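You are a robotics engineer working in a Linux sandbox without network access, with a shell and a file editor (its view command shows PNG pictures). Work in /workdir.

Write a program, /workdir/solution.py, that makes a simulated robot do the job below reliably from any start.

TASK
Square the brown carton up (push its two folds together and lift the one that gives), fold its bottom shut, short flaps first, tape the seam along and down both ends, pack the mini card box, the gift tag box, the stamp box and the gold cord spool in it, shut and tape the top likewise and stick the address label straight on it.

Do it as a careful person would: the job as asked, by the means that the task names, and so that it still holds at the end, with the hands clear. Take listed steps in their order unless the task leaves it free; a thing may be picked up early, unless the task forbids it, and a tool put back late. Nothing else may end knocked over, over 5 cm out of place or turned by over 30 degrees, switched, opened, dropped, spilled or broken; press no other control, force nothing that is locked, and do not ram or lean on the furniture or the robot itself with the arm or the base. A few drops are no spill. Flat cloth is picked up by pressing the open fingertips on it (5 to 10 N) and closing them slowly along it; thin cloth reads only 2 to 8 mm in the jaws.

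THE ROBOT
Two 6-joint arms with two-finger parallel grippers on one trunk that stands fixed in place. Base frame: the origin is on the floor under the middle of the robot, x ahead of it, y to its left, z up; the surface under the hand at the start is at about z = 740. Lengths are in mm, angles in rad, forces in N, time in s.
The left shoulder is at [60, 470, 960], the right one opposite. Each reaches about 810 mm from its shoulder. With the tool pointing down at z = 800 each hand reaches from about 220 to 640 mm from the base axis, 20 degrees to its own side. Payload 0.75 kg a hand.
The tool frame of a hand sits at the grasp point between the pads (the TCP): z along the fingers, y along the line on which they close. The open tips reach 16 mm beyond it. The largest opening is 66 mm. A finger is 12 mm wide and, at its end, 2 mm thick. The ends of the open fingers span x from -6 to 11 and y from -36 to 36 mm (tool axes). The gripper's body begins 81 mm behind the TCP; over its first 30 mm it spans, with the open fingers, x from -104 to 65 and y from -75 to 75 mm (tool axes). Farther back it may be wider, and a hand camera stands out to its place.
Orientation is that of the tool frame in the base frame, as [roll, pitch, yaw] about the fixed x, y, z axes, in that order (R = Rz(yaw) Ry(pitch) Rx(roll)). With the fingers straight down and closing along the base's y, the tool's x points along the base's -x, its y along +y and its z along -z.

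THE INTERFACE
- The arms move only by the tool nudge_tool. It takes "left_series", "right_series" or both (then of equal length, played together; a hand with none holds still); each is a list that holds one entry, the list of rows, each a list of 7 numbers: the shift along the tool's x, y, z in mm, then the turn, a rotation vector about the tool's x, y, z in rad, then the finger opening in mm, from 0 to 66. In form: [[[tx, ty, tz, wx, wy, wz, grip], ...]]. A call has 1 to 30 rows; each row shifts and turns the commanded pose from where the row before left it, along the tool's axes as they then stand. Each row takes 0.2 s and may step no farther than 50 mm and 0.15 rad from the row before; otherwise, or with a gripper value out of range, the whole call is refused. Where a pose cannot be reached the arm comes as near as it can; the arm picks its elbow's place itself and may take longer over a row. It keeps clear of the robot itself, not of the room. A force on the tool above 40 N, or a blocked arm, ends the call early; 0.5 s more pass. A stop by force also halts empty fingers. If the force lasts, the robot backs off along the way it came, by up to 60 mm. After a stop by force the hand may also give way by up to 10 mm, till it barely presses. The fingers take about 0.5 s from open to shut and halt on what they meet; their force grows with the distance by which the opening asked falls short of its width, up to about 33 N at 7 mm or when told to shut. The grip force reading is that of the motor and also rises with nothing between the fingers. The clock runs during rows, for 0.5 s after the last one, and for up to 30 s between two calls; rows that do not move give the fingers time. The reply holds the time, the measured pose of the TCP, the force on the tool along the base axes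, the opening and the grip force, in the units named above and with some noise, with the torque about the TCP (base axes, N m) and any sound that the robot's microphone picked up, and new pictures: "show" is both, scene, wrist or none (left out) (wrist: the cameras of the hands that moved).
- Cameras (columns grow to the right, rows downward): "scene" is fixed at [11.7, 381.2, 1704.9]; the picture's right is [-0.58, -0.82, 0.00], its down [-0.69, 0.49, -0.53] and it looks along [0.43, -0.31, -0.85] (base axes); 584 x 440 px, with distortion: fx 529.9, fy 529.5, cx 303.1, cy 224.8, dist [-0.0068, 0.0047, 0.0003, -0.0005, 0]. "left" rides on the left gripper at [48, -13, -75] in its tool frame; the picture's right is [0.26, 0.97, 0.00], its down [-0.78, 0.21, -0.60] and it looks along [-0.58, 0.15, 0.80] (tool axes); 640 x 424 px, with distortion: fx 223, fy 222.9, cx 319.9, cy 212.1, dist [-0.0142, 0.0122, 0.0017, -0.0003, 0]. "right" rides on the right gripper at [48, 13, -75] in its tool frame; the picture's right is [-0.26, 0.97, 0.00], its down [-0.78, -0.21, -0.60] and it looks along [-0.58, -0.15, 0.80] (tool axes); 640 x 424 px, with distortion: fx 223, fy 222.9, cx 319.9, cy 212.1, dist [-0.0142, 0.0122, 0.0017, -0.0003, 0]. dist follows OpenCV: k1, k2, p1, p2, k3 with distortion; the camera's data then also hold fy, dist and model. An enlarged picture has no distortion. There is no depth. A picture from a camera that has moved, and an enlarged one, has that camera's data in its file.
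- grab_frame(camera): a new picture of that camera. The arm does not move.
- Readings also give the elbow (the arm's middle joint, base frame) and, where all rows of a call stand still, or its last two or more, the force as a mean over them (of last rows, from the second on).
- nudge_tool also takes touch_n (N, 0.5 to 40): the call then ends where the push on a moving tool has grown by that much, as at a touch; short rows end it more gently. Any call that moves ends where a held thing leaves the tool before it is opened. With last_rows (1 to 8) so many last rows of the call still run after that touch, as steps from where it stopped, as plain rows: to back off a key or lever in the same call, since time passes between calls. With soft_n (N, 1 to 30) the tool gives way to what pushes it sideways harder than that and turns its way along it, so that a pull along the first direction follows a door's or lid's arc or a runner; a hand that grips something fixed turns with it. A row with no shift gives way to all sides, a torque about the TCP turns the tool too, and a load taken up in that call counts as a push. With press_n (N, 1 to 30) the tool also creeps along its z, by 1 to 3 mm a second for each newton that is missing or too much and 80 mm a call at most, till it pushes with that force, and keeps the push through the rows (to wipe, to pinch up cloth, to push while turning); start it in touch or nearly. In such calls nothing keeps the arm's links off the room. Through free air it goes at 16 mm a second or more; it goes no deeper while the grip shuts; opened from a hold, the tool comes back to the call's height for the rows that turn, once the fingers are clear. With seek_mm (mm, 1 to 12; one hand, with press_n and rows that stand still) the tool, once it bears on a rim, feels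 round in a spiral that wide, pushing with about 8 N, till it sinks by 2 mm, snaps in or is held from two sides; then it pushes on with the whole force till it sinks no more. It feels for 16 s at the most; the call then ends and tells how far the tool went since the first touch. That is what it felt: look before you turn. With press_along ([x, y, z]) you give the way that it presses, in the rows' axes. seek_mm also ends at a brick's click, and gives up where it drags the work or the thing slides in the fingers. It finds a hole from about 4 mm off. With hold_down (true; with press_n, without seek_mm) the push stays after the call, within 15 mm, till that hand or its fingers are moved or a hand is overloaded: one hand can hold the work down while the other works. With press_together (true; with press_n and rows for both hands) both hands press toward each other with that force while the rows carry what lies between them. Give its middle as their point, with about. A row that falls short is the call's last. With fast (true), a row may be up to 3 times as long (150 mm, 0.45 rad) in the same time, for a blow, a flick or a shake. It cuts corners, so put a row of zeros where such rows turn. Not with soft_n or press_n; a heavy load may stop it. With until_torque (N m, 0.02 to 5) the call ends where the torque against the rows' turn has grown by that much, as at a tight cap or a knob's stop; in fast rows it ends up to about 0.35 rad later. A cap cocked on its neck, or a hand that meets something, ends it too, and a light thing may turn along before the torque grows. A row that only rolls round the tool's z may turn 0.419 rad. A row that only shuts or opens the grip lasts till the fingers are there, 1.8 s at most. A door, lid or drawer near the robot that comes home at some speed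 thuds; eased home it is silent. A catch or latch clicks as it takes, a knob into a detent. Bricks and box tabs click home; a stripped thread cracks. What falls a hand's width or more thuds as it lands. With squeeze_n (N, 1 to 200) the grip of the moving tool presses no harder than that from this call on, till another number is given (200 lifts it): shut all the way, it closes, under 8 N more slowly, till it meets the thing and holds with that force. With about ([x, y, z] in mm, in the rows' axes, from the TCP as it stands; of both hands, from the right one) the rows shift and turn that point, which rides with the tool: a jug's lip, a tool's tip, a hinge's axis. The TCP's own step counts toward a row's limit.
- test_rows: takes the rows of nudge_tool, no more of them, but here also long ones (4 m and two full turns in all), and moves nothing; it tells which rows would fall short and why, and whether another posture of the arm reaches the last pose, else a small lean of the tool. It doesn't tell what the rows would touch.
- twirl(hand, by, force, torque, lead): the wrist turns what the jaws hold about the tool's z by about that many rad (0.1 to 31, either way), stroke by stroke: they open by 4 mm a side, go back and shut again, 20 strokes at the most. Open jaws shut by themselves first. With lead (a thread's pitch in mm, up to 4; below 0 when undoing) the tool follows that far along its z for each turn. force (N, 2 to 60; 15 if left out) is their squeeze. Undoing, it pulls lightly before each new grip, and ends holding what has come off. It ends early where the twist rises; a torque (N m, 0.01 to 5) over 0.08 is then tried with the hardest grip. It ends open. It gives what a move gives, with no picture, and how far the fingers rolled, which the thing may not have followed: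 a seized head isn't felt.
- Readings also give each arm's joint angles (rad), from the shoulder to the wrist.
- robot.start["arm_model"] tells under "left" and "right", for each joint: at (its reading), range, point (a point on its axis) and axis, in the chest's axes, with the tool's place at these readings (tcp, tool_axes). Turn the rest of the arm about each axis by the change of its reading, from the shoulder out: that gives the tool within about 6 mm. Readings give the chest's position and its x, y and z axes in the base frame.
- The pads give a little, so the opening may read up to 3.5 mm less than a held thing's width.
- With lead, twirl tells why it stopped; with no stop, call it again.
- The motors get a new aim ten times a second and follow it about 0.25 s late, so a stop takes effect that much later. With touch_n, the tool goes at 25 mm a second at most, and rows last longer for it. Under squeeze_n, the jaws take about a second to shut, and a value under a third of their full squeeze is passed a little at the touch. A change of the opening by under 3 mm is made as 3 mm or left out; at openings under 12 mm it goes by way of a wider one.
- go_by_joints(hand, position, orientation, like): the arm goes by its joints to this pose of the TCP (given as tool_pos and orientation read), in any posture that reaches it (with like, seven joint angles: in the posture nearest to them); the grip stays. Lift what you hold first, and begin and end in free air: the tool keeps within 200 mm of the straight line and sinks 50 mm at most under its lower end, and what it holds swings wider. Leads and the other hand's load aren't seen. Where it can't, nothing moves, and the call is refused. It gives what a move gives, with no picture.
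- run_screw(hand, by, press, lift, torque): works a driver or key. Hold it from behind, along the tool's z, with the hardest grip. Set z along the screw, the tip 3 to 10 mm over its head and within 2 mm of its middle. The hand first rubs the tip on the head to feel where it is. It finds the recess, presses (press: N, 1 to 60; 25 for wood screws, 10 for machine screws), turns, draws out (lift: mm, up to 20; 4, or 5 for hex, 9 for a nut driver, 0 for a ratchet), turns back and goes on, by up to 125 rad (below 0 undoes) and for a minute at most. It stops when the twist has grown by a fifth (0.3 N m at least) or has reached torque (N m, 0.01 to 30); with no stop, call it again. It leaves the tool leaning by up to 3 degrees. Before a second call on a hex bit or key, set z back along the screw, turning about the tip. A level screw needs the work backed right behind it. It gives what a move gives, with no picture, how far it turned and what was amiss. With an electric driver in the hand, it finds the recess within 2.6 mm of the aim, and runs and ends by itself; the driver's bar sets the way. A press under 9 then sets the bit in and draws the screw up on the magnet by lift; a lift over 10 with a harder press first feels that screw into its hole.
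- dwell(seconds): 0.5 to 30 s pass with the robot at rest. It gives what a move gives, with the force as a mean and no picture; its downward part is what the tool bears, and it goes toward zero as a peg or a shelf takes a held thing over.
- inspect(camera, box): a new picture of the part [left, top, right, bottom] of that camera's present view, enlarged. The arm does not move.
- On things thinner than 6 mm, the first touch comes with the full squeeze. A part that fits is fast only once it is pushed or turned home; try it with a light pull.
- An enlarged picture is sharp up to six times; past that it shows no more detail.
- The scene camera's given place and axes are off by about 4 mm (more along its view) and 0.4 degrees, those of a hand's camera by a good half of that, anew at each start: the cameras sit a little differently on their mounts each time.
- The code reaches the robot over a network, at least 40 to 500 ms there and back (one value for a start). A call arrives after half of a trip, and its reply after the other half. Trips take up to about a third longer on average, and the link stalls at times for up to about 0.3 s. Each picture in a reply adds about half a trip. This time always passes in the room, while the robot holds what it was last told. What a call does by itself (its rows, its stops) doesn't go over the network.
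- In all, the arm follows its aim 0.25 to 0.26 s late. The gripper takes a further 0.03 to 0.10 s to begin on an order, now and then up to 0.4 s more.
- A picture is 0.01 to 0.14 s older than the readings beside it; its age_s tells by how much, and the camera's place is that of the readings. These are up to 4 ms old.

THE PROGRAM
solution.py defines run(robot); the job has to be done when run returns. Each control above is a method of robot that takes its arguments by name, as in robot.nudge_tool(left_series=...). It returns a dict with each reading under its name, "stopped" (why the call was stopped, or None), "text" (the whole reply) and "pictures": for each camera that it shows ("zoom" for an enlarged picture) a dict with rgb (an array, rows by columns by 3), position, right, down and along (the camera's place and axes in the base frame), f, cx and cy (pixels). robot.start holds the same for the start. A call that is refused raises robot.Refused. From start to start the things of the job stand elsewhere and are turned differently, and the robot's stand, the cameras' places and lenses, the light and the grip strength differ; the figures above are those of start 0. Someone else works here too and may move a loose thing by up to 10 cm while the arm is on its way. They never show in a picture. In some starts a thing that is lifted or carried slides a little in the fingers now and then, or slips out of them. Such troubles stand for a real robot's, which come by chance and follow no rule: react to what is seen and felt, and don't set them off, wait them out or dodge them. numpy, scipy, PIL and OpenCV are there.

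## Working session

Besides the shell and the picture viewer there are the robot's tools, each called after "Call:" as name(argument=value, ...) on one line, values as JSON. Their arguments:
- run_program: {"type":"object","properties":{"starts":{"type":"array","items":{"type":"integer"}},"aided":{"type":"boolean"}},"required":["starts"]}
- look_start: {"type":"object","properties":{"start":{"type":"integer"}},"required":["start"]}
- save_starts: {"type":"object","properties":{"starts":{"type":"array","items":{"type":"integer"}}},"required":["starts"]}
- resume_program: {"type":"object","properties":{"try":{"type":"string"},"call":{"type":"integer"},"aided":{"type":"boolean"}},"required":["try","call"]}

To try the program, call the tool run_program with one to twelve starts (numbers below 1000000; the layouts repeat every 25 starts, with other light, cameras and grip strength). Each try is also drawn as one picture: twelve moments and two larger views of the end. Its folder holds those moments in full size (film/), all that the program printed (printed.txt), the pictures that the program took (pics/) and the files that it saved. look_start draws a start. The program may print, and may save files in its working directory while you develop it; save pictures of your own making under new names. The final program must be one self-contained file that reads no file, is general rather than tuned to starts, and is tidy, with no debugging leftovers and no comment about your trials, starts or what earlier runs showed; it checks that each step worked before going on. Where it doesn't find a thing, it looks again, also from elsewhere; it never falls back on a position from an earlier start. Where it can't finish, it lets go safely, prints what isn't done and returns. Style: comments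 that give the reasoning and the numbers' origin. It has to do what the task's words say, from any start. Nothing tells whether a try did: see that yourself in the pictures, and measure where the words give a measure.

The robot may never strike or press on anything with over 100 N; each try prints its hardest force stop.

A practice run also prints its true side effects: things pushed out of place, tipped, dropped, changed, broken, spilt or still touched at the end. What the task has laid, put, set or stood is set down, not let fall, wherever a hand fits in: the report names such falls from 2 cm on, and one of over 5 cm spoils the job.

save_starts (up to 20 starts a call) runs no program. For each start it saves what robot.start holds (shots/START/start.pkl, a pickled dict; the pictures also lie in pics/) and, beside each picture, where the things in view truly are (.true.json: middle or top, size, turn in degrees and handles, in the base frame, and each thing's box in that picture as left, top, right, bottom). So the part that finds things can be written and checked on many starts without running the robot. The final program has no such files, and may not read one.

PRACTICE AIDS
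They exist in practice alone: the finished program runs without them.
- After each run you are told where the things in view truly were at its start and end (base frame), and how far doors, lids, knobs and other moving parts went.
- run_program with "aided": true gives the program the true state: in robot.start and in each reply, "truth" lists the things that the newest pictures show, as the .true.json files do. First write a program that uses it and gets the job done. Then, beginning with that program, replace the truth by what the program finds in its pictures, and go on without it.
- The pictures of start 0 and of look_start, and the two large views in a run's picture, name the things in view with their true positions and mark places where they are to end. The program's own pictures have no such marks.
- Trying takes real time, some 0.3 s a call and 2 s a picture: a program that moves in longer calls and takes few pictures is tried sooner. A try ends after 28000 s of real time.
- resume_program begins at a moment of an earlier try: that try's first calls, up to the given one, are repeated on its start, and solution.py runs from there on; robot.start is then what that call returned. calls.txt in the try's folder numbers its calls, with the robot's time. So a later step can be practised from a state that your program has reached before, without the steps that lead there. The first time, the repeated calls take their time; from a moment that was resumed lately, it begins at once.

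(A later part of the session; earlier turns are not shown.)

```bash
cd /workdir; sed -n 1,400p src/h_job.py
```

```text
# ---------------------------------------------------------------------------
# The job.
# ---------------------------------------------------------------------------
TRIES = 5                       # of each step
HOLD_DOWN = 20.0                # N on the carton, so that the push on one flap (5 to 6 N, 195 mm up) neither slides nor tips it
SPRING_BACK = 0.585             # a flap that is let go keeps this share of the angle at which it was held
CARRY = 15.0                    # mm by which the empty carton is lifted when it is moved; dragged, the open tube would shear
EMPTY = 12.0                    # the jaws hold neither the gun's handle (21 mm) nor any of the goods if they are nearer than this
GUN_MASS, GUN_ON_NOSE = 0.45, 0.25      # kg that the hand bears, in the air and while the gun's nose rests on the table
PUSH_REACH = 62.0               # mm from a flap's fold to the fingertips that push it
# Opening the carton: skew, distance of the fingertip from the fold that stays down, and elevation of the fingers
# (degrees, mm, degrees). The walls spring back by a third, so they are pushed on to 138 degrees.
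SWEEP = np.array([[0, 148, 55], [10, 147, 53], [20, 146, 50], [35, 143, 44], [50, 140, 38], [65, 138, 33], [80, 138, 30],
                  [92, 136, 30], [104, 134, 30], [116, 132, 30], [127, 130, 30], [138, 128, 30]], float)


def flap_torque(wall, degrees):
    """N mm that a flap's fold takes when it is slowly bent by this much from its rest."""
    return (42.0, 58.0)[wall % 2] * np.sign(degrees) * min(abs(degrees), 100) ** 0.5


def pinning(C, R, y=-128.5, z=BOARD + 1.5):
    """The shut fingertips on the near edge of the flat carton, whose floor frame is C."""
    return tip_pose(at(C, [22, y, z]), R)


def lifting(C, choice, pressed=False):
    """Tool poses that take the lower finger of the open hand under the right fold, and on through the sweep."""
    place, steep, bearing, side = choice
    poses = []
    for skew, r, elevation in SWEEP:
        elevation = (elevation + steep * max(0, 1 - skew / 50)) * DEG
        z = C[:3, :3] @ (np.cos(elevation) * level(np.pi - bearing * DEG) - np.sin(elevation) * Z)
        r = r if pressed else max(r, 166 - skew / 8)
        point = [LONG / 2, place, -1 if pressed else 3] + ry(-skew * DEG) @ [r, 0, -BOARD * np.sin(skew * DEG)]
        poses.append(tip_pose(at(C, point), axes(z, y=side * Z)) @ pose([0, side * OPEN / 2, 0]))
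    return poses


def pinching(frame, pitch, slant, side):
    """Tool pose for the label in this frame: the pads dip toward its free end, and the fingers come in at a slant (degrees)."""
    return frame @ turn_about(PINCH, pitch * DEG * Y) @ tip_pose(PINCH, axes(level(slant * DEG), y=side * Z))


def label_place(S, slant):
    """The label's frame on the right long flap, along the seam; it points the way that has the hand come from the right."""
    return S @ pose([0, -LABEL[1] / 2 - 2, 0], rz(np.pi * (slant < 0))) @ pose(-LABEL[0] / 2 * X)


def laying(S, pitch, slant, side):
    """Tool poses that bring the label's free end down and then go round it. They end 16 mm up, with the label curving
    down to the flap in an arc, and 4 mm of slack."""
    p, free = pitch * DEG, LABEL[0] - PINCH[0]
    flat = free - 16 * (p - np.sin(p)) / (1 - np.cos(p)) - 4
    arc = np.linspace([free, p + 0.75 * DROOP * np.cos(p)], [np.hypot(flat, 16), np.arctan2(16, flat)], 4)
    return [pinching(label_place(S, slant) @ pose([free - r * np.cos(a), 0, r * np.sin(a) + up]), pitch, slant, side)
            for (r, a), up in zip([arc[0], *arc], (30, 0, 0, 0, 0))]


def dabbing(L, R, spots):
    return [tip_pose(at(L, [*spot, 0]), R) for spot in spots]


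# What a hand holds: the hand's arm, the thing's name, its frames on the way up from its place, and the jaws' opening there.
Held = namedtuple("Held", "arm name way opening")


class Job:
    def __init__(self, robot):
        self.rig = Rig(robot)
        self.carton = self.last_seen = None     # the carton as it should be now, and as it was at the last look
        self.places = {}                        # frames of the other things
        self.things = {"table": [box(HERE, [-300, -1500, TABLE - 200], [1500, 1500, TABLE])],
                       "stand": [box(HERE, [-300, -640, 0], [180, 640, 840])]}
        self.goods = list(GOODS)                # those that are not packed yet
        self.held = self.grip = None            # grip is the tool's pose in the held thing's frame
        self.label_plan, self.label_laid, self.done = None, False, False

    # -- Getting about ------------------------------------------------------

    def scene(self, carton=None, without=(), more=(), other=None, stubs=()):
        """What an arm has to keep clear of; other is (hand, pose or None) for the other arm."""
        carton = carton or self.carton
        boxes = [b for name, some in self.things.items() if name not in without for b in some] + list(more)
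        if carton is not None and "carton" not in without:
            boxes += carton.boxes(stubs)
        if other is not None:
            arm = self.rig.arms[other[0]]
            other = arm_balls(arm, arm.aim_q if other[1] is None else arm.solve(other[1]))
        return Obstacles(boxes, other)

    def pick(self, hand, options, path, scenes, what, width=0.0):
        cost, choice = choose(self.rig.arms[hand], options, path, scenes, width)
        if choice is None:
            raise Trouble("the %s hand has no room to %s" % (hand, what))
        NOTE("pick", what, hand, cost, choice)
        if cost > 3: WHY(self.rig.arms[hand], path(choice), scenes, width)
        return choice

    def travel(self, rest=0, **poses):
        """Bring the hands to these poses by free ways: both at once, unless they would meet."""
        rig = self.rig
        goals = {h: rig.arms[h].solve(T) for h, T in poses.items()}
        if len(goals) == 2:
            joints = rig.rows_of(rest, **{h: route(rig.arms[h], q, self.scene()) for h, q in goals.items()})
            (a, radii_a, _), (b, radii_b, _) = (arm_balls(rig.arms[h], joints[h]) for h in HANDS)
            apart = np.array([(cdist(p, q) - radii_a[:, None] - radii_b).min() for p, q in zip(a, b)])
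            if apart.min() > min(40, apart[0] - 1, apart[-1] - 1):
                return self.ran(rig.play(joints))
        for h, q in goals.items():
            way = route(rig.arms[h], q, self.scene(other=(HANDS[h == "left"], None)))
            self.ran(rig.play(rig.rows_of(rest, **{h: way})))

    def ran(self, through):
        if not through:
            raise Trouble("an arm met something that it should not have")

    def move(self, **how):
        self.ran(self.rig.move(**how))

    def approach(self, **poses):
        """Travel to just behind these poses, make sure that the carton is still there, then go in along the fingers."""
        self.travel(rest=1, **{h: T @ pose(-55 * Z) for h, T in poses.items()})
        self.confirm()
        self.move(speed=100, rest=1, **poses)

    def spot(self, wanted, cartons):
        """The place near the wanted one where cartons(place), the states on the way there, keep clear of the other things."""
        others = self.scene(without=("table", "stand", "carton"))
        places = [np.array(wanted) + (x, y) for x in (-20, 0, 20) for y in range(-60, 81, 10)]
        return min(places, key=lambda place: np.linalg.norm((place - wanted) / [25, 40]) + max(
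            0.0, 22 - min(others.distance(c.outline()).min() for c in cartons(place))) / 3)

    # -- Looking ------------------------------------------------------------

    def vantage(self, hand, target, bearing, elevation=46, distance=410):
        """Tool pose whose camera sees the target from about this bearing and elevation (degrees), beside the fingers."""
        arm = self.rig.arms[hand]

        def viewing(choice):
            b, e, roll = np.array(choice) * DEG
            return [gaze(arm, target + distance * (np.cos(e) * level(b) + np.sin(e) * Z), target, -25 * DEG, roll)]

        options = [((b / 25) ** 2 + (e / 12) ** 2 + (roll / 50) ** 2, (bearing + b, elevation + e, roll))
                   for b in range(-40, 41, 10) for e in (-10, 0, 10) for roll in range(-60, 61, 20)]
        return viewing(self.pick(hand, options, viewing, self.scene(), "look", OPEN))[0]

    def look_from(self, **poses):
        """Travel to these poses and open the fingers, which then hide less."""
        self.travel(**poses)
        self.rig.fingers(rows=3, **dict.fromkeys(poses, OPEN))

    def sights(self, cameras, points, around=0.0):
        """Pictures that show these points and the table around them."""
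        points = np.vstack([points + around * level(a) for a in np.arange(4) * np.pi / 2])
        return [Sight(self.rig.look(name, points), self.rig.arms.values()) for name in cameras]

    def screens(self, *without):
        """What may hide a thing from a camera."""
        boxes = [b for name in self.places if name not in without + ("tray",) for b in self.things.get(name, [])]
        return boxes + (self.carton.boxes() if self.carton and "carton" not in without else [])

    def corners(self, *names):
        return box_corners([b for name in names for b in placed(self.places[name], THINGS[name].bulk)])

    def locate(self, hand, names, reaches=(30, 150, 320, 320)):
        """Look for things where they were last seen; then ever farther around, and from other sides."""
        names = list(names)
        for reach, bearing in zip(reaches, (165, 165, 115, 215)):
            points = self.corners(*names)
            self.look_from(**{hand: self.vantage(hand, points.mean(0), bearing * self.rig.arms[hand].chain.side, 62, min(300 + reach, 480))})
            sights = self.sights((hand, "scene"), points, reach - 20)
            for name in list(names):
                T, thing = self.places[name], THINGS[name]
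                T = find(sights, thing, pose([*T[:2, 3], TABLE + thing.height], rz(heading(T[:3, 0]))), self.screens(*names), reach)
                if T is not None:
                    self.places[name], self.things[name] = T, placed(T, thing.bulk)
                    names.remove(name)
            if not names:
                return
        raise Trouble("the cameras do not find the " + " or the ".join(names))

    def unmoved(self, name, sights):
        """The exact frame of a thing that a hand is about to touch. Someone may have moved it since the last look."""
        thing, T = (self.carton.thing(), pose(self.carton.T[:3, 3])) if name == "carton" else (THINGS[name], self.places[name])
        F, share, _ = match(sights, thing._replace(turns=(-12, 0, 12)), T, self.screens(name), 110, 12.0 if name == "carton" else 6.0)
        NOTE("unmoved", name, share, np.round(F[:3, 3] - T[:3, 3]), gap(F, T)[1] / DEG)
        if share < GONE or gap(F, T) @ np.array([1, 80]) > 15:
            raise Trouble("the %s has moved" % name)
        return F

    def confirm(self):
        self.unmoved("carton", self.sights(HANDS, self.carton.outline()))

    def seek_carton(self, reach=140):
        """Search for the carton in what the cameras show now. Tells whether it was found."""
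        sights = self.sights(CAMERAS, self.carton.outline(), reach)
        likely = list(dict.fromkeys([self.carton, self.last_seen or self.carton]))
        for guesses in (likely, likely + [mishap for carton in likely for mishap in carton.mishaps()]):
            carton, _, share = search_carton(sights, guesses, self.screens("carton"), reach)
            NOTE("seek", share)
            if share > FOUND + 0.08 * (guesses is likely):
                self.carton = self.last_seen = carton
                return True
        return False

    def see_carton(self, right=-112):
        """The free hands go up and out to their sides and look at the carton from there. Returns what they see."""
        hands = [h for h in HANDS if not (self.held and self.held.arm.name == h)]
        for round_ in (0, 0, 35, -25):
            target = self.carton.middle() + 35 * self.carton.T[:3, 2]
            self.look_from(**{h: self.vantage(h, target, 112 + round_ if h == "left" else right - round_) for h in hands})
            sights = self.sights(CAMERAS, self.carton.outline())
            carton, _, share = fit_carton(sights, self.carton, self.screens("carton"))
            NOTE("fit", _, share)
            if share > FOUND:
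                self.carton = self.last_seen = carton
                return sights
            self.seek_carton()
        raise Trouble("the cameras do not find the carton")

    def survey(self):
        """Find everything: the supplies on each arm's side of the table, and the flat carton between them."""
        self.carton = None
        if "leaflet" not in self.things:
            self.things["leaflet"] = [calibrate(self.rig)]
        for hand, names in (("left", ["tray"]), ("right", ["tape gun", "label feeder"])):
            self.places.update(dict.fromkeys(names, pose([470, 340 * self.rig.arms[hand].chain.side, TABLE])))
            self.locate(hand, names, [300] * 4)
        self.places.update(dict.fromkeys(GOODS, self.places["tray"]))
        self.locate("left", GOODS, (140, 220, 320, 320))
        # What stands behind the feeder and the gun is no part of the job; the hands just stay high there.
        corner = [self.corners("label feeder")[:, 0].max() + 15, self.corners("tape gun")[:, 1].min() - 15, TABLE]
        self.things["rest"] = [box(pose(corner), [0, 0, 0], [400, -400, 110])]
        self.carton = lying_carton(pose([450, 50, TABLE], rz(-np.pi / 2)), 2 * DEG)
        self.look_from(**{h: self.vantage(h, self.carton.middle(), 125 * arm.chain.side, 55, 500) for h, arm in self.rig.arms.items()})
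        self.seek_carton(200)
        self.see_carton()

    # -- Squaring -----------------------------------------------------------

    def plan_square(self, C):
        """Cost, rotation of the left hand and choice for the right one, for opening the carton at this place."""
        rig = self.rig
        scenes = [self.scene(lying_carton(C, max(2, skew) * DEG)) for skew in SWEEP[:, 0]]
        cost, R = choose(rig.left, stances(C[:3, :3] @ [0, 1, -1], 30, closing=Z, step=5), lambda R: [pinning(C, R, -141, 0)] + [pinning(C, R)] * (len(scenes) - 1), scenes, 0.0)
        if R is None:
            return np.inf, None, None
        # Lifted farther from the held edge than this, the carton would tip over that edge.
        options = [((place + 105) / 25 + (steep / 20) ** 2 + (bearing / 40) ** 2, (place, steep, bearing, side))
                   for place in (-105, -92, -80) for steep in (0, 7, 14, 20) for bearing in range(-30, 51, 10) for side in (1, -1)]
        holder = arm_balls(rig.left, rig.left.solve(pinning(C, R)), 0.0)
        more, choice = choose(rig.right, options, lambda c: lifting(C, c), [scene.beside(holder) for scene in scenes], OPEN)
        return cost + more, R, choice

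    def make_room(self):
        """Slide the flat carton to where the left hand can come at its near edge and the right one under its fold."""
        rig, C = self.rig, self.carton.floor()
        outline, hand = at(inv(C), self.carton.outline()), hand_balls(OPEN, -1)
        fingers = at(lifting(HERE, (-105, 7, 0, 1))[0], hand[:, :3])
        tray, gun = (Obstacles(self.things[name]) for name in ("tray", "tape gun"))
        opened = Obstacles(lying_carton(HERE, SWEEP[-1, 0] * DEG).boxes())
        goods = box_corners([b for name in GOODS for b in self.things[name]])

        def rate(F):
            # Opened beyond square, the left wall leans out over the goods; beside the gun a finger has to fit in.
            room = np.array([[thing.distance(at(blend(C, F, s), outline)).min() for thing in (tray, gun)] for s in (0, 0.3, 0.6, 1)])
            spare = np.r_[room[-1], opened.distance(at(inv(F), goods)).min(), (gun.distance(at(F, fingers)) - hand[:, 3]).min()]
            x, y, bearing = F[0, 3], F[1, 3], heading(F[:3, 0]) / DEG
            off = np.r_[(x - 485) / 35, (bearing + 86) / 25, max(0, y + x / 2 - bearing - 490) / 25, np.maximum([20, 25, 15, 20] - spare, 0) / 9]
            return off @ off + np.maximum(np.minimum(room[0], 12) - room, 0).sum() + (F is not C) * (0.7 + gap(F, C) @ np.array([0.003, 0.5]))

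        places = [C] + [pose([x, C[1, 3] + y, TABLE], rz(a * DEG)) for x in range(440, 516, 15) for y in range(-64, 65, 8) for a in range(-102, -73, 4)]
        best, goal = np.inf, C
        for rough, F in sorted(((rate(F), F) for F in places), key=lambda pair: pair[0])[:40]:
            cost = rough + self.plan_square(F)[0] if rough + 0.8 < best else np.inf
            if cost < best:
                best, goal = cost, F
        NOTE("room", np.round(C[:2, 3]), heading(C[:3, 0]) / DEG, rate(C), "->", np.round(goal[:2, 3]), heading(goal[:3, 0]) / DEG, rate(goal), best)
        if goal is C:
            return
        frames = [blend(C, goal, s) for s in np.linspace(0, 1, 4)]
        cartons = [lying_carton(F, self.carton.skew) for F in frames]
        scenes = [self.scene(c) for c in cartons]

        def touching(hand, R, up=0.0):
            return [tip_pose(at(F, [-50 if hand == "left" else 170, -65, 3 * BOARD + up]), R) for F in frames]

        # The pads grip only if the fingers lean about the line on which they close.
        options = [(cost, axes(z, y=side * np.cross(z, Z) + 1e-3 * Y)) for cost, z in leans(-Z, 30) for side in (1, -1)]
        _, choices = choose_both(rig.arms, {h: (options, lambda R, h=h: touching(h, R, 3)) for h in HANDS}, scenes, 0.0)
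        if choices is None:
            raise Trouble("the hands have no room to slide the carton")
        NOTE("slide", _, *choices.items())
        rig.left.grip = rig.right.grip = 0
        self.approach(**{h: touching(h, R, 10)[0] for h, R in choices.items()})
        paths = {h: [rig.arms[h].pressing(T, -8 * Z + 2.5 * k * unit(poses[-1][:3, 3] - poses[0][:3, 3] + 1e-3)) for T, k in zip(poses, (0, 1, 1, 1))]
                 for h, R in choices.items() for poses in [touching(h, R)]}
        self.move(speed=40, rest=1, **{h: p[0] for h, p in paths.items()})
        self.move(speed=60, rest=1, **{h: p[1:] for h, p in paths.items()})
        self.carton = cartons[-1]
        self.move(speed=80, **{h: touching(h, R, 50)[-1] for h, R in choices.items()})
        self.see_carton()

    def square_up(self):
        """Push the right fold toward the left one and up. The left hand holds the lower layer, which else lifts along."""
        if self.carton.skew < 8 * DEG:
            self.make_room()
        rig, C = self.rig, self.carton.floor()
        way = C[:3, :3]
        cost, R, choice = self.plan_square(C)
        if choice is None:
            raise Trouble("the hands have no room to open the carton")
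        NOTE("square", cost, R, choice)
        arc = lifting(C, choice, pressed=True)
        outside = shifted(arc[0], way @ [22, 0, 8])
        rig.left.grip, rig.right.grip = 0, OPEN
        self.travel(rest=1, left=pinning(C, R, -150, 55), right=shifted(outside, 70 * Z))
        self.confirm()
        self.move(left=pinning(C, R, -142, 12), right=outside, speed=80)
        # The lowest flap juts out 4 mm from under the others. The tip feels for the table, then slides in over that ledge.
        self.move(left=pinning(C, R, -142, -6), speed=25, rest=2)
        floor = at(rig.left.now, TIP * Z)[2] - TABLE
        self.move(left=[pinning(C, R, -142, floor + 4.5), pinning(C, R, -136, floor + 4.5)], speed=20, rest=2)
        error = at(rig.left.now, TIP * Z)[2] - TABLE - floor - 4.5
        NOTE("floor", floor, error)
        self.move(left=pinning(C, R, -123, floor + 4.5 - error), speed=20, rest=1)
        self.move(left=rig.left.pressing(pinning(C, R, -123, floor + BOARD), -13 * Z), speed=20, rest=1)
        NOTE("down", at(inv(C), at(rig.left.now, TIP * Z)) - floor * Z)
        self.move(right=[shifted(outside, -9 * Z), arc[0]], speed=25, rest=1)
        self.move(right=arc[1:3], speed=40, rest=1)
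        self.move(right=arc[3:], speed=80, rest=20)
        self.move(right=arc[-2:4:-1], speed=100)
        self.carton = lying_carton(C, 90 * DEG)
        here = rig.left.now
        self.move(left=shifted(here, way @ [0, -2, 6]), right=arc[5] @ pose(-30 * Z), speed=60, rest=2)
        self.move(left=[shifted(here, way @ d) for d in ([0, -22, 12], [0, -40, 60])], speed=60)
        self.see_carton()

    # -- Turning the carton -------------------------------------------------

    def facing(self, pair, *cartons):
        """Which of the two walls of a pair each hand works on: the one that looks toward its shoulder."""
        toward = sum(c.wall(pair)[:3, 0] @ Y for c in cartons or [self.carton])
        return {"left": pair + 2 * (toward < 0), "right": pair + 2 * (toward >= 0)}

    def roll(self):
        """Lay the carton that stands with its shut end up on its far side, so that the open end looks toward the robot.

        Only the pads have friction, so each open hand straddles an edge and presses one pad's end on a wall, near the
        corner that is to rise. That makes a free pivot: the lifted carton tips by its own weight, till it hangs beyond
        the angle at which its lowest edge passes under the pivot. That edge is set down, and the carton rolled over it.
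        """
        rig, carton = self.rig, self.carton
        up, rising = -Z, -np.sign(carton.T[0, 1]) * Y
        corners = at(inv(carton.T), box_corners(carton.boxes()))
        edge = corners[np.argmin(corners @ (up + rising))]
        pivot = rising * (SHORT / 2 - 17) + up * 26
        hang = 64 * DEG
        axis, spin = np.cross(rising, up), wrap(2 * heading(carton.T[:3, 0]) - np.pi) / -2

        def lying(place):
            return [carton.but(T=pose([*place, 0], rz(spin) @ carton.T[:3, :3] @ rot(axis * np.pi / 2))).on_table()]

        last, = lying(self.spot((505, -10), lying))
        landing = [last.but(T=last.T @ turn_about(edge, axis * (a - np.pi / 2))) for a in np.linspace(hang - 6 * DEG, np.pi / 2, 4)]
        hanging = at(landing[0].T, pivot) - 0.3 * (at(last.T, pivot) - at(landing[0].T, pivot))
        cartons = [carton]
        for s in np.linspace(0, 1, 7)[1:]:
            R = rz(s * s * spin) @ carton.T[:3, :3] @ rot(axis * s * hang)
            way = (1 - s * s) * at(carton.T, pivot) + s * s * hanging
            cartons.append(carton.but(T=pose(way - R @ pivot, R)).on_table(14 * (s > 0.6)))
        cartons += landing
        walls, scenes = self.facing(0, *cartons), [self.scene(c) for c in cartons]
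        turns = [np.arctan2(c.T[2, :3] @ rising, c.T[2, :3] @ up) for c in cartons]

        def holding(hand, choice, off=0.0):
            round_, tilt, slant, side = choice
            poses = []
            for c, turn in zip(cartons, turns):
                n = c.wall(walls[hand])[:3, 0]
                point = at(c.T, pivot)
                point = point + n * (n @ (c.wall(walls[hand])[:3, 3] - point) + BOARD / 2 + off)
                free = c.T[:3, :3] @ rot(-axis * (round_ * DEG + turn - np.clip(1.2 * (turn - 22 * DEG), 0, 50 * DEG))) @ up
                across = np.sin(tilt * DEG) * free - np.cos(tilt * DEG) * n
                z = rot(across * slant * DEG) @ (-np.cos(tilt * DEG) * free - np.sin(tilt * DEG) * n)
                poses.append(tip_pose(point + across * OPEN / 2, axes(z, y=side * across)))
            return poses

        options = [(((a - 25) / 60) ** 2 + (slant / 25) ** 2 + abs(tilt - 42) / 20, (a, tilt, slant, side))
                   for a in range(-15, 66, 10) for tilt in (42, 50) for slant in (-30, -15, 0, 15, 30) for side in (1, -1)]
        choices = {h: self.pick(h, options, lambda c: holding(h, c, 3), scenes, "take hold of the carton", OPEN) for h in HANDS}
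        rig.left.grip = rig.right.grip = OPEN
        self.approach(**{h: holding(h, c, 8)[0] for h, c in choices.items()})
        rig.settle(*HANDS, tries=1)
        paths = {h: [rig.arms[h].pressing(T, -7 * c.wall(walls[h])[:3, 0], [0, -choice[-1] * OPEN / 2, TIP])
                     for T, c in zip(holding(h, choice), cartons)] for h, choice in choices.items()}
        self.move(speed=30, rest=1, **{h: p[0] for h, p in paths.items()})
        self.move(speed=80, rest=1, **{h: p[1:] for h, p in paths.items()})
```

```bash
cd /workdir; sed -n 400,760p src/h_job.py
```

```text
        self.move(speed=80, rest=1, **{h: p[1:] for h, p in paths.items()})
        self.carton = last
        away = {h: holding(h, c, 10)[-1] for h, c in choices.items()}
        self.move(speed=60, **{h: [T, T @ pose(-40 * Z)] for h, T in away.items()})
        self.see_carton()

    def steer(self, cartons, walls):
        """Take the carton by the flap of one of these walls, with the hand that is best placed, through these states."""
        rig = self.rig
        plans = [(*self.plan({h: self.pinch(wall, (0, 20, -20, 40, -40, 60, -60), cartons)}, cartons, [wall]), h) for h in HANDS for wall in walls]
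        _, paths, hand = min(plans, key=lambda plan: plan[0])
        if paths is None:
            raise Trouble("the hands have no room to take the carton by a flap")
        poses = paths[hand]
        rig.arms[hand].grip = 36
        self.approach(**{hand: poses[0]})
        rig.settle(hand, tries=1)
        rig.fingers(squeeze=18, rows=6, **{hand: 0})
        self.move(speed=90, rest=1, **{hand: poses[1:]})
        self.carton = cartons[-1]
        rig.fingers(**{hand: 36})
        self.move(speed=80, **{hand: poses[-1] @ pose(-55 * Z)})
        self.see_carton()

    def stand_up(self):
        """Raise the lying carton by its upper flap, so that this end comes on top. Its lowest edge would wedge on the
        table as it passes under the hand, so it is lifted clear by then."""
        carton = self.carton
        axis, spin = unit(np.cross(carton.T[:3, 2], Z)), wrap(2 * heading(carton.T[:3, 0]) - np.pi) / -2

        def raising(place):
            cartons = [carton.but(T=pose(carton.T[:3, 3] + s * np.r_[place - carton.T[:2, 3], 0], rz(s * spin) @ rot(axis * s * np.pi / 2) @ carton.T[:3, :3]))
                       .on_table(np.interp(s, [0.2, 0.45], [0, CARRY])) for s in np.linspace(0, 1, 10)]
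            return cartons + [cartons[-1].on_table(2)]

        self.steer(raising(self.spot((435, carton.T[1, 3]), lambda place: raising(place)[3::3])), [1 if carton.T[2, 1] > 0 else 3])

    def swing(self, wanted, bearing, slack=1.0):
        """Turn and shift the standing carton by one of its long flaps, till its length lies along the bearing (degrees).
        With goods in it, it is too heavy for the flap and stays on the table."""
        T = self.carton.T
        spin, lift = wrap(2 * (bearing * DEG - heading(T[:3, 0]))) / 2, CARRY if len(self.goods) == len(GOODS) else 3

        def swinging(place):
            return [self.carton.but(T=pose(T[:3, 3] + s * np.r_[place - T[:2, 3], 0] + up * Z, rz(s * spin) @ T[:3, :3]))
                    for s, up in zip([0, 0.02, 0.25, 0.5, 0.75, 1, 1], [0, lift, lift, lift, lift, lift, 2])]

        place = self.spot(wanted, lambda place: swinging(place)[2::2])
        NOTE("swing", place)
        # A tube that the table's friction holds askew springs back when it is lifted.
        if np.linalg.norm(place - T[:2, 3]) > 18 * slack or abs(spin) > 6 * DEG * slack or abs(self.carton.skew - np.pi / 2) > 10 * DEG:
            self.steer(swinging(place), (1, 3))

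    # -- Flaps --------------------------------------------------------------

    def pinch(self, wall, asides, cartons):
        """Options and path for holding a flap between the pads while the carton passes through these states."""
        def path(choice):
            aside, slant, side = choice
            return [c.flap(wall) @ pose([0, aside, FLAP - 10], axes(rx(slant * DEG) @ -Z, y=side * X)) for c in cartons]

        return [(((aside - asides[0]) / 50) ** 2 + (slant / 45) ** 2, (aside, slant, side))
                for aside in asides for slant in range(-50, 51, 10) for side in (1, -1)], path

    def push(self, wall, asides, cartons):
        """Options and path for keeping the shut fingertips on a flap while it goes through these states."""
        angles = np.array([c.folds[0, wall] for c in cartons]) / DEG
        inward, W = np.sign(angles[-1] - angles[0]), cartons[0].wall(wall)[:3, :3]

        def path(choice):
            R, rise, aside = choice
            return [tip_pose(at(c.flap(wall), [inward * (BOARD / 2 + 2 + 8 * (a == angles[0])), aside, PUSH_REACH]),
                             rot(-W[:, 1] * rise * DEG * (a - angles[0]) / (angles[-1] - angles[0])) @ R) for c, a in zip(cartons, angles)]

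        # A finger's sides spread by 21 degrees, so it must lean more than that from the flap to touch with its tip.
        lean = -15 if inward < 0 else 38 - angles[0] / (2 if angles[0] < 0 else 3)
        return [(cost + abs(rise) / 100 + k / 3, (R, rise, aside)) for cost, R in stances(W @ [-np.tan(lean * DEG), -asides[0] / 80, -1], 30, step=15)
                for rise in ((0, -20) if inward < 0 else (0, 20, 35)) for k, aside in enumerate(asides)], path

    def plan(self, tasks, cartons, walls):
        """Cost and tool poses for the tasks (options and path) of one or both hands on the flaps of these walls."""
        arms, scenes = self.rig.arms, [self.scene(c, stubs=walls) for c in cartons[:1] + cartons]
        whole = {h: (options, lambda choice, path=path: [path(choice)[0] @ pose(-55 * Z)] + path(choice)) for h, (options, path) in tasks.items()}
        if len(tasks) == 2:
            cost, choices = choose_both(arms, whole, scenes, 15.0)
        else:
            (hand, task), = whole.items()
            other = arms[HANDS[hand == "left"]]
            cost, choice = choose(arms[hand], *task, [scene.beside(arm_balls(other, other.q)) for scene in scenes], 15.0)
            choices = choice and {hand: choice}
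        NOTE("plan", walls, cost, *(choices or {}).items())
        return cost, choices and {h: tasks[h][1](choice) for h, choice in choices.items()}

    def bend(self, *alternatives, bearing=()):
        """Bend flaps by the best of the alternatives, and return the hands' paths. An alternative has, for one or both
        hands, the method (pinch or push), the wall, the angles (degrees) and the places along the flap.

        The fingertips slide freely, and of two flaps that are pushed against each other the first to yield would take
        all the way. So one hand pinches its flap, or is named in `bearing` and holds the carton down through its flap.
        """
        rig, carton, plans = self.rig, self.carton, []
        for moves in alternatives:
            walls = [wall for _, wall, _, _ in moves.values()]
            cartons = [carton.but(folds=dict(zip(walls, step))) for step in np.transpose([angles for _, _, angles, _ in moves.values()]) * DEG]
            tasks = {h: method(wall, asides, cartons) for h, (method, wall, _, asides) in moves.items()}
            plans.append((*self.plan(tasks, cartons, walls), moves, cartons))
        _, paths, moves, cartons = min(plans, key=lambda plan: plan[0])
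        if paths is None:
            raise Trouble("the hands have no room to fold the flaps")
        forces, pinching = {}, [h for h in moves if moves[h][0] == self.pinch]
        for h, (_, wall, angles, _) in moves.items():
            sizes = [0 if a == angles[0] else HOLD_DOWN if h in bearing and a == angles[-1] else
                     flap_torque(wall, a - carton.folds[0, wall] / DEG) / PUSH_REACH for a in angles]
            forces[h] = np.array([-size * c.flap(wall)[:3, 0] for size, c in zip(sizes, cartons)])
            rig.arms[h].grip = 36 if h in pinching else 0
        self.approach(**{h: p[0] for h, p in paths.items()})
        for h in pinching:
            forces[h] = -forces[HANDS[h == "left"]] * [1, 1, 0]
            rig.settle(h, tries=1)
            rig.fingers(squeeze=30, rows=6, **{h: 0})
        self.move(speed=45, rest=20, **{h: [rig.arms[h].pressing(*pair) for pair in zip(p, forces[h])][1:] for h, p in paths.items()})
        self.carton = cartons[-1]
        return paths

    def let_go(self, paths, walls):
        """Let bent flaps spring back, which they do by about four tenths."""
        self.move(speed=70, **{h: [p[-3], shifted(p[-3] @ pose(-25 * Z), 45 * Z)] for h, p in paths.items()})
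        self.carton = self.carton.but(folds={wall: SPRING_BACK * self.carton.folds[0, wall] for wall in walls})
        self.see_carton()

    def face_robot(self, slack):
        """Stand the carton across in front of the robot; to be packed, nearer to the goods."""
        self.swing((395, 50) if self.carton.taped[1] else (400, 0), -90, slack)

    def flare(self):
        """Bend the long flaps outward, out of the hand's way: the near one between the pads, the far one from inside."""
        self.face_robot(1)
        near = 3 if self.carton.T[0, 1] > 0 else 1
        rest = self.carton.folds[0] / DEG
        pulled, pushed = np.linspace(rest[near], -48, 5), np.r_[rest[4 - near] + 10, np.linspace(rest[4 - near], -48, 5)[1:]]
        paths = self.bend(*({a: (self.pinch, near, pulled, [0, 20, -20]), b: (self.push, 4 - near, pushed, [0, 20, -20])} for a, b in (HANDS, HANDS[::-1])))
        self.move(speed=70, **{h: p[-3] for h, p in paths.items()})
        self.rig.fingers(**dict.fromkeys(HANDS, 20))
        self.let_go(paths, (1, 3))

    def plan_short(self, hand, held, first, second):
        """Cost, the holder's pose, the other hand's poses at these angles, and the lever of its second push."""
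        carton, holder, wall = self.carton, HANDS[hand == "left"], self.facing(0)[hand]
        W, corner = carton.wall(wall)[:3, :3], 1 if held == (wall + 1) % 4 else -1
        cost, hold = self.plan({holder: self.pinch(held, [corner * a for a in (70, 55, 40)], [carton])}, [carton], [held])
        if hold is None:
            return np.inf, None, None, None
        # The open tube gives way by 10 degrees, till the flap comes down between the long walls and squares it.
        giving = carton.skew - corner * 10 * DEG * (carton.folds[1, 1] < 1)
        skews = np.r_[np.interp(first, [0, 15, 60, 100], [carton.skew, giving, giving, np.pi / 2]), [np.pi / 2] * len(second)]
        cartons = [carton.sheared(skew, held).but(folds={wall: a * DEG}) for skew, a in zip(skews, first + second)]
        scenes = [self.scene(c, more=[box(c.flap(i), [-10, -LONG / 2, 30], [10, LONG / 2, FLAP + 8]) for i in (1, 3)],
                             other=(holder, hold[holder][0])) for c in cartons]

        def pushing(choice):
            lean, twist, aside, reach = choice
            poses = []
            for c, (y, z) in zip(cartons, [(64, 68)] * len(first) + [(aside, reach)] * len(second)):
                along = W @ [-np.tan(np.interp(c.folds[0, wall] / DEG, [0, 149], [32, 0]) * DEG), corner * np.tan(lean * DEG), -1]
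                poses.append(tip_pose(at(c.flap(wall), [BOARD / 2 + 2, corner * y, z]), axes(along, y=rz(twist * DEG) @ W[:, 0])))
            return poses

        options = [(abs(lean - 15) / 30 + (50 - aside) / 30 + (58 - reach) / 12, (lean, twist + half, aside, reach)) for lean in range(5, 31, 5)
                   for twist in range(-45, 46, 15) for half in (0, 180) for aside in (50, 42, 34) for reach in (58, 52, 46)]
        more, choice = choose(self.rig.arms[hand], options, pushing, scenes, 0.0)
        more -= 5 * W[:, 0] @ carton.wall(held)[:3, 0]      # at a narrow corner the flap would jam on the held one
        NOTE("short", hand, held, cost, more, choice)
        return (cost + more, hold[holder][0], pushing(choice), choice[-1]) if choice else (np.inf, None, None, None)

    def fold_short(self, hand, deep):
        """Crease a short flap. The carton slides or shears more easily than a flap bends, so the other hand holds a long
        flap, and the first push is slow and near their common corner. A deep second one, nearer to the fold, where the
        hand has room, takes the flap on down into the carton, so that it stays level when let go."""
        self.face_robot(2.2)
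        rig, carton = self.rig, self.carton
        holder, wall = HANDS[hand == "left"], self.facing(0)[hand]
        rest = carton.folds[0, wall] / DEG
        first, second = [-14, 15, 35, 60, 80, 100], [42, 65, 90, 110, 125, 138, 151] if deep else [42]
        _, hold, poses, reach = min((self.plan_short(hand, held, first, second) for held in (1, 3)), key=lambda plan: plan[0])
        if poses is None:
            raise Trouble("the hands have no room to fold a short flap")
        rig.arms[holder].grip, rig.arms[hand].grip = 36, 0
        self.approach(**{holder: hold, hand: poses[0]})
        rig.settle(*HANDS, tries=1)
        rig.fingers(squeeze=20, rows=6, **{holder: 0})
        torques = np.r_[np.interp(first - rest, [0, 15, 135], [0, 250, 500]) / 68, np.interp(second, [max(55, rest), 110, 149], [0, 430, 530]) / reach]
        forces = [-force * carton.flap(wall, a * DEG)[:3, 0] for a, force in zip(first + second, torques)]
        pushes = [rig.arms[hand].pressing(T, force) for T, force in zip(poses, forces)]
        holds = [rig.arms[holder].pressing(hold, -force * [1, 1, 0]) for force in forces]
        self.move(speed=10, **{hand: pushes[1:4], holder: holds[1:4]})
        self.move(speed=30, rest=5, **{hand: pushes[4:6], holder: holds[4:6]})
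        self.move(speed=80, **{hand: [poses[4], poses[3], poses[2], poses[6]], holder: hold})
        if deep:
            self.move(speed=45, rest=25, **{hand: pushes[7:], holder: holds[7:]})
            self.move(speed=80, **{hand: [poses[-3], poses[-5], poses[-6]], holder: hold})
        self.carton = carton.but(folds={wall: SPRING_BACK * max(first + second) * DEG})
        self.move(speed=80, rest=1, **{hand: rig.arms[hand].aim @ pose(-80 * Z)})
        rig.fingers(**{holder: 36})
        self.move(speed=80, **{holder: hold @ pose(-55 * Z)})
        self.see_carton()

    def crease_long(self):
        """Fold both long flaps down and let them go. First the seam is turned so that the right hand can tape it."""
        self.swing((420, -10), -35)
        rig, walls, S, packed = self.rig, self.facing(1), self.seam_frame(), self.carton.taped[1]

        def folding(hand, wait=0):
            first = self.carton.folds[0, walls[hand]] / DEG - 8
            return self.push, walls[hand], [first] * (1 + wait) + [a for a in (-12, 8, 25, 45, 65, 80, 91) if a > first + 10], [0, -20, 20]

        closing = folding("right", wait=2 * packed)
        count = len(closing[2])
        if packed:
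            # The flap over the pile could not be creased, so the left hand holds it till the first long flap lies on it.
            wall = 0 if self.carton.wall(0)[:3, 0] @ S[:3, 0] < 0 else 2
            first = self.carton.folds[0, wall] / DEG - 8
            sense = np.sign(self.carton.wall(wall)[:3, 1] @ S[:3, 1])
            holding = self.push, wall, [first, (first + ON_GOODS) / 2] + [ON_GOODS] * (count - 2), [30 * sense, 38 * sense]
        else:
            holding = self.pinch, walls["left"], [self.carton.folds[0, walls["left"]] / DEG] * count, [0, -20, 20]
        paths = self.bend({"left": holding, "right": closing}, bearing=HANDS)
        if packed:
            self.carton = self.carton.but(folds={wall: np.pi / 2})
        else:
            rig.fingers(left=24)
        self.move(left=[rig.left.now @ pose(-15 * Z), rig.left.now @ pose(-110 * Z)], speed=80)
        self.let_go(paths | self.bend({"left": folding("left")}), (1, 3))

    def hold_shut(self):
        """Press both creased long flaps down with the left hand, a fingertip on each, clear of where the tape begins."""
        rig, left, S = self.rig, self.rig.left, self.seam_frame()
        R = min((axes(S[:3, :3] @ [np.sin(40 * DEG), 0, -np.cos(40 * DEG)], y=s * S[:3, 1]) for s in (1, -1)),
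                key=lambda R: abs(left.solve(pose(S[:3, 3], R))[5]))
        rest = self.carton.folds[0, [1, 3]].min() / DEG
        reach = 60.0    # from the folds; the jaws close as these spots near each other, so that the pads need not slide
        for angle in np.unique(np.minimum([rest - 12, rest + 8, (rest + 98) / 2, 90], 90)):
            T = tip_pose(at(S, [-40, 0, reach * np.cos(angle * DEG)]), R)
            left.grip = min(OPEN, SHORT + BOARD - 2 * reach * np.sin(angle * DEG))
            if angle < rest:
                self.travel(rest=1, left=shifted(T, 40 * Z))
                self.confirm()
                self.move(left=T, speed=80, rest=1)
                rig.settle("left")
            else:
                self.move(left=left.pressing(T, -2 * flap_torque(1, angle - min(rest, 53)) / reach * Z - 5 * (angle == 90) * Z), speed=40, rest=1)
        self.carton = self.carton.but(folds=dict.fromkeys(range(4), np.pi / 2))
        carton, _, share = fit_carton(self.sights(CAMERAS, self.carton.outline()), self.carton, self.screens("carton"))
        if share < FOUND or carton.folds[0, [1, 3]].min() < 82 * DEG:
            raise Trouble("the long flaps do not shut")
        self.carton = self.last_seen = carton

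    # -- Taking up and putting back -----------------------------------------

    def grasp(self, arm, name, grip, poses, squeeze):
        """Grip a thing at the first of these tool poses, which lead on up from its place."""
        rig = self.rig
        for T, speed in ((poses[0] @ pose(-30 * Z), 150), (poses[0], 60)):
            self.move(speed=speed, rest=1, **{arm.name: T})
            rig.settle(arm.name)
        self.held, self.grip = Held(arm, name, [T @ inv(grip) for T in poses], arm.grip), grip
        del self.things[name]
        rig.fingers(squeeze=squeeze, rows=6, **{arm.name: 0})
        self.feel()

    def feel(self):
        if self.held.arm.width < EMPTY:
            raise Trouble("the %s is not in the hand" % self.held.name)

    def carry(self, balls):
        self.held.arm.carried = np.c_[at(inv(self.grip), balls[:, :3]), balls[:, 3:]]

    def forget_held(self):
        """Till the next look, the thing is taken to lie in its old place."""
        arm, name, *_ = self.held
        self.held = arm.load = arm.carried = None
        if name in self.places:
            self.things[name] = placed(self.places[name], THINGS[name].bulk)

    def put_back(self):
        """Set the held thing down in its place, by the way that it came."""
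        arm, _, way, opening = self.held
        poses = [F @ self.grip for F in way]
        self.travel(**{arm.name: poses[-1]})
        self.move(speed=80, spin=0.4, **{arm.name: poses[-2]})
        arm.load = arm.load and (GUN_ON_NOSE, arm.load[1])
        self.move(speed=80, spin=0.4, rest=1, **{arm.name: poses[-3::-1]})
        self.forget_held()
        self.rig.fingers(**{arm.name: opening})
        self.move(speed=100, **{arm.name: poses[0] @ pose(-90 * Z)})

    # -- Tape ---------------------------------------------------------------

    def plan_gun(self):
        """The grip, and tool poses from the lying gun to the gun upright in the air; it is tipped up over its nose."""
        G = self.places["tape gun"]
        nose = at(G, [5, -8, -GUN_HEIGHT])

        def raising(choice, shares=(0.33, 0.65)):
            tilt, lean, elevation, veer = choice
            upright = rotvec(gun_pose(Z, elevation, rz(veer * DEG) @ -G[:3, 0])[:3, :3] @ G[:3, :3].T)
            poses = [turn_about(nose, upright * s) @ G @ gun_grip(tilt) for s in (*shares, 1)]
            return [G @ turn_about([0, 31, -10], lean * DEG * X) @ gun_grip(tilt)] + poses[:-1] + [shifted(poses[-1], [-20, 0, 110])]

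        options = [(abs(tilt) / 15 + lean / 5 + abs(elevation - 45) / 40 + abs(veer + 15) / 50, (tilt, lean, elevation, veer))
                   for tilt in (0, -5, -10) for lean in range(2, 15) for elevation in (45, 60) for veer in (0, -15, -30)]
        choice = self.pick("right", options, raising, self.scene(without=["tape gun"]), "take up the tape gun", 22.0)
        return gun_grip(choice[0]), raising(choice, np.linspace(0.02 * choice[1], 0.65, 10))

    def bend_wrist(self, flipped):
        """High above the table, let the right wrist go over to its other posture."""
        arm = self.rig.right
        if arm.flipped != flipped:
            T = pose([400, -380, 1080], axes([0.2, 0.5, -0.8], y=Y if flipped else -Y))
            self.travel(right=T)
            q = arm.chain.inverse(T @ pose(R=rz(np.pi)), flip=flipped)
            self.ran(any(self.rig.jump("right", q) and np.abs(arm.q - q).max() < 0.15 for _ in range(3)))

    def take_gun(self):
        arm = self.rig.right
        arm.grip = 44
        self.bend_wrist(True)
        self.travel(rest=2, right=self.plan_gun()[1][0] @ pose(-90 * Z))
        self.places["tape gun"] = self.unmoved("tape gun", self.sights(["right"], self.corners("tape gun")))
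        grip, poses = self.plan_gun()
        self.travel(right=poses[0] @ pose(-90 * Z))
        self.grasp(arm, "tape gun", grip, poses, 200)
        middle = at(inv(grip), GUN_MIDDLE)
        arm.load = (GUN_ON_NOSE, middle)
        self.move(right=poses[1:-1], speed=80, spin=0.4, rest=1)
        arm.load = (GUN_MASS, middle)
        self.carry(gun_balls())
        self.move(right=poses[-1], speed=80, spin=0.4, rest=1)
        self.feel()

    def see_held_gun(self, cameras=CAMERAS):
        """Measure how the gun sits in the hand, and where the carton stands in the same pictures."""
        arm, gun = self.rig.right, THINGS["tape gun"]
        self.feel()

        def slipped(x):
            return arm.now @ inv(self.grip) @ moved(pose(GUN_HELD), x) @ pose(-GUN_HELD)

        bulk = placed(arm.now @ inv(self.grip), gun.bulk)
        sights = self.sights(cameras, box_corners(bulk[:5]))
        x, _, share = fit(sights, lambda x: placed(slipped(x), gun.solids), [8, 3, 4, 1.5, 4, 4], self.carton.boxes())
        NOTE("held gun", share, np.round(x, 1))
        if share < FOUND:
            raise Trouble("the tape gun has slipped in the hand")
        self.grip = inv(slipped(x)) @ arm.now

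    def seam_frame(self):
        """Frame on the middle of the shut end, with x along the seam and away from the robot."""
        T = self.carton.T
        return pose(T[:3, 3] + (WALL_HALF[1] + BOARD) * Z, axes(Z, x=T[:3, 0] * np.sign(T[0, 0])))

    def gun_aim(self, S, along, up, elevation, push_along=0.0, push_up=0.0):
```

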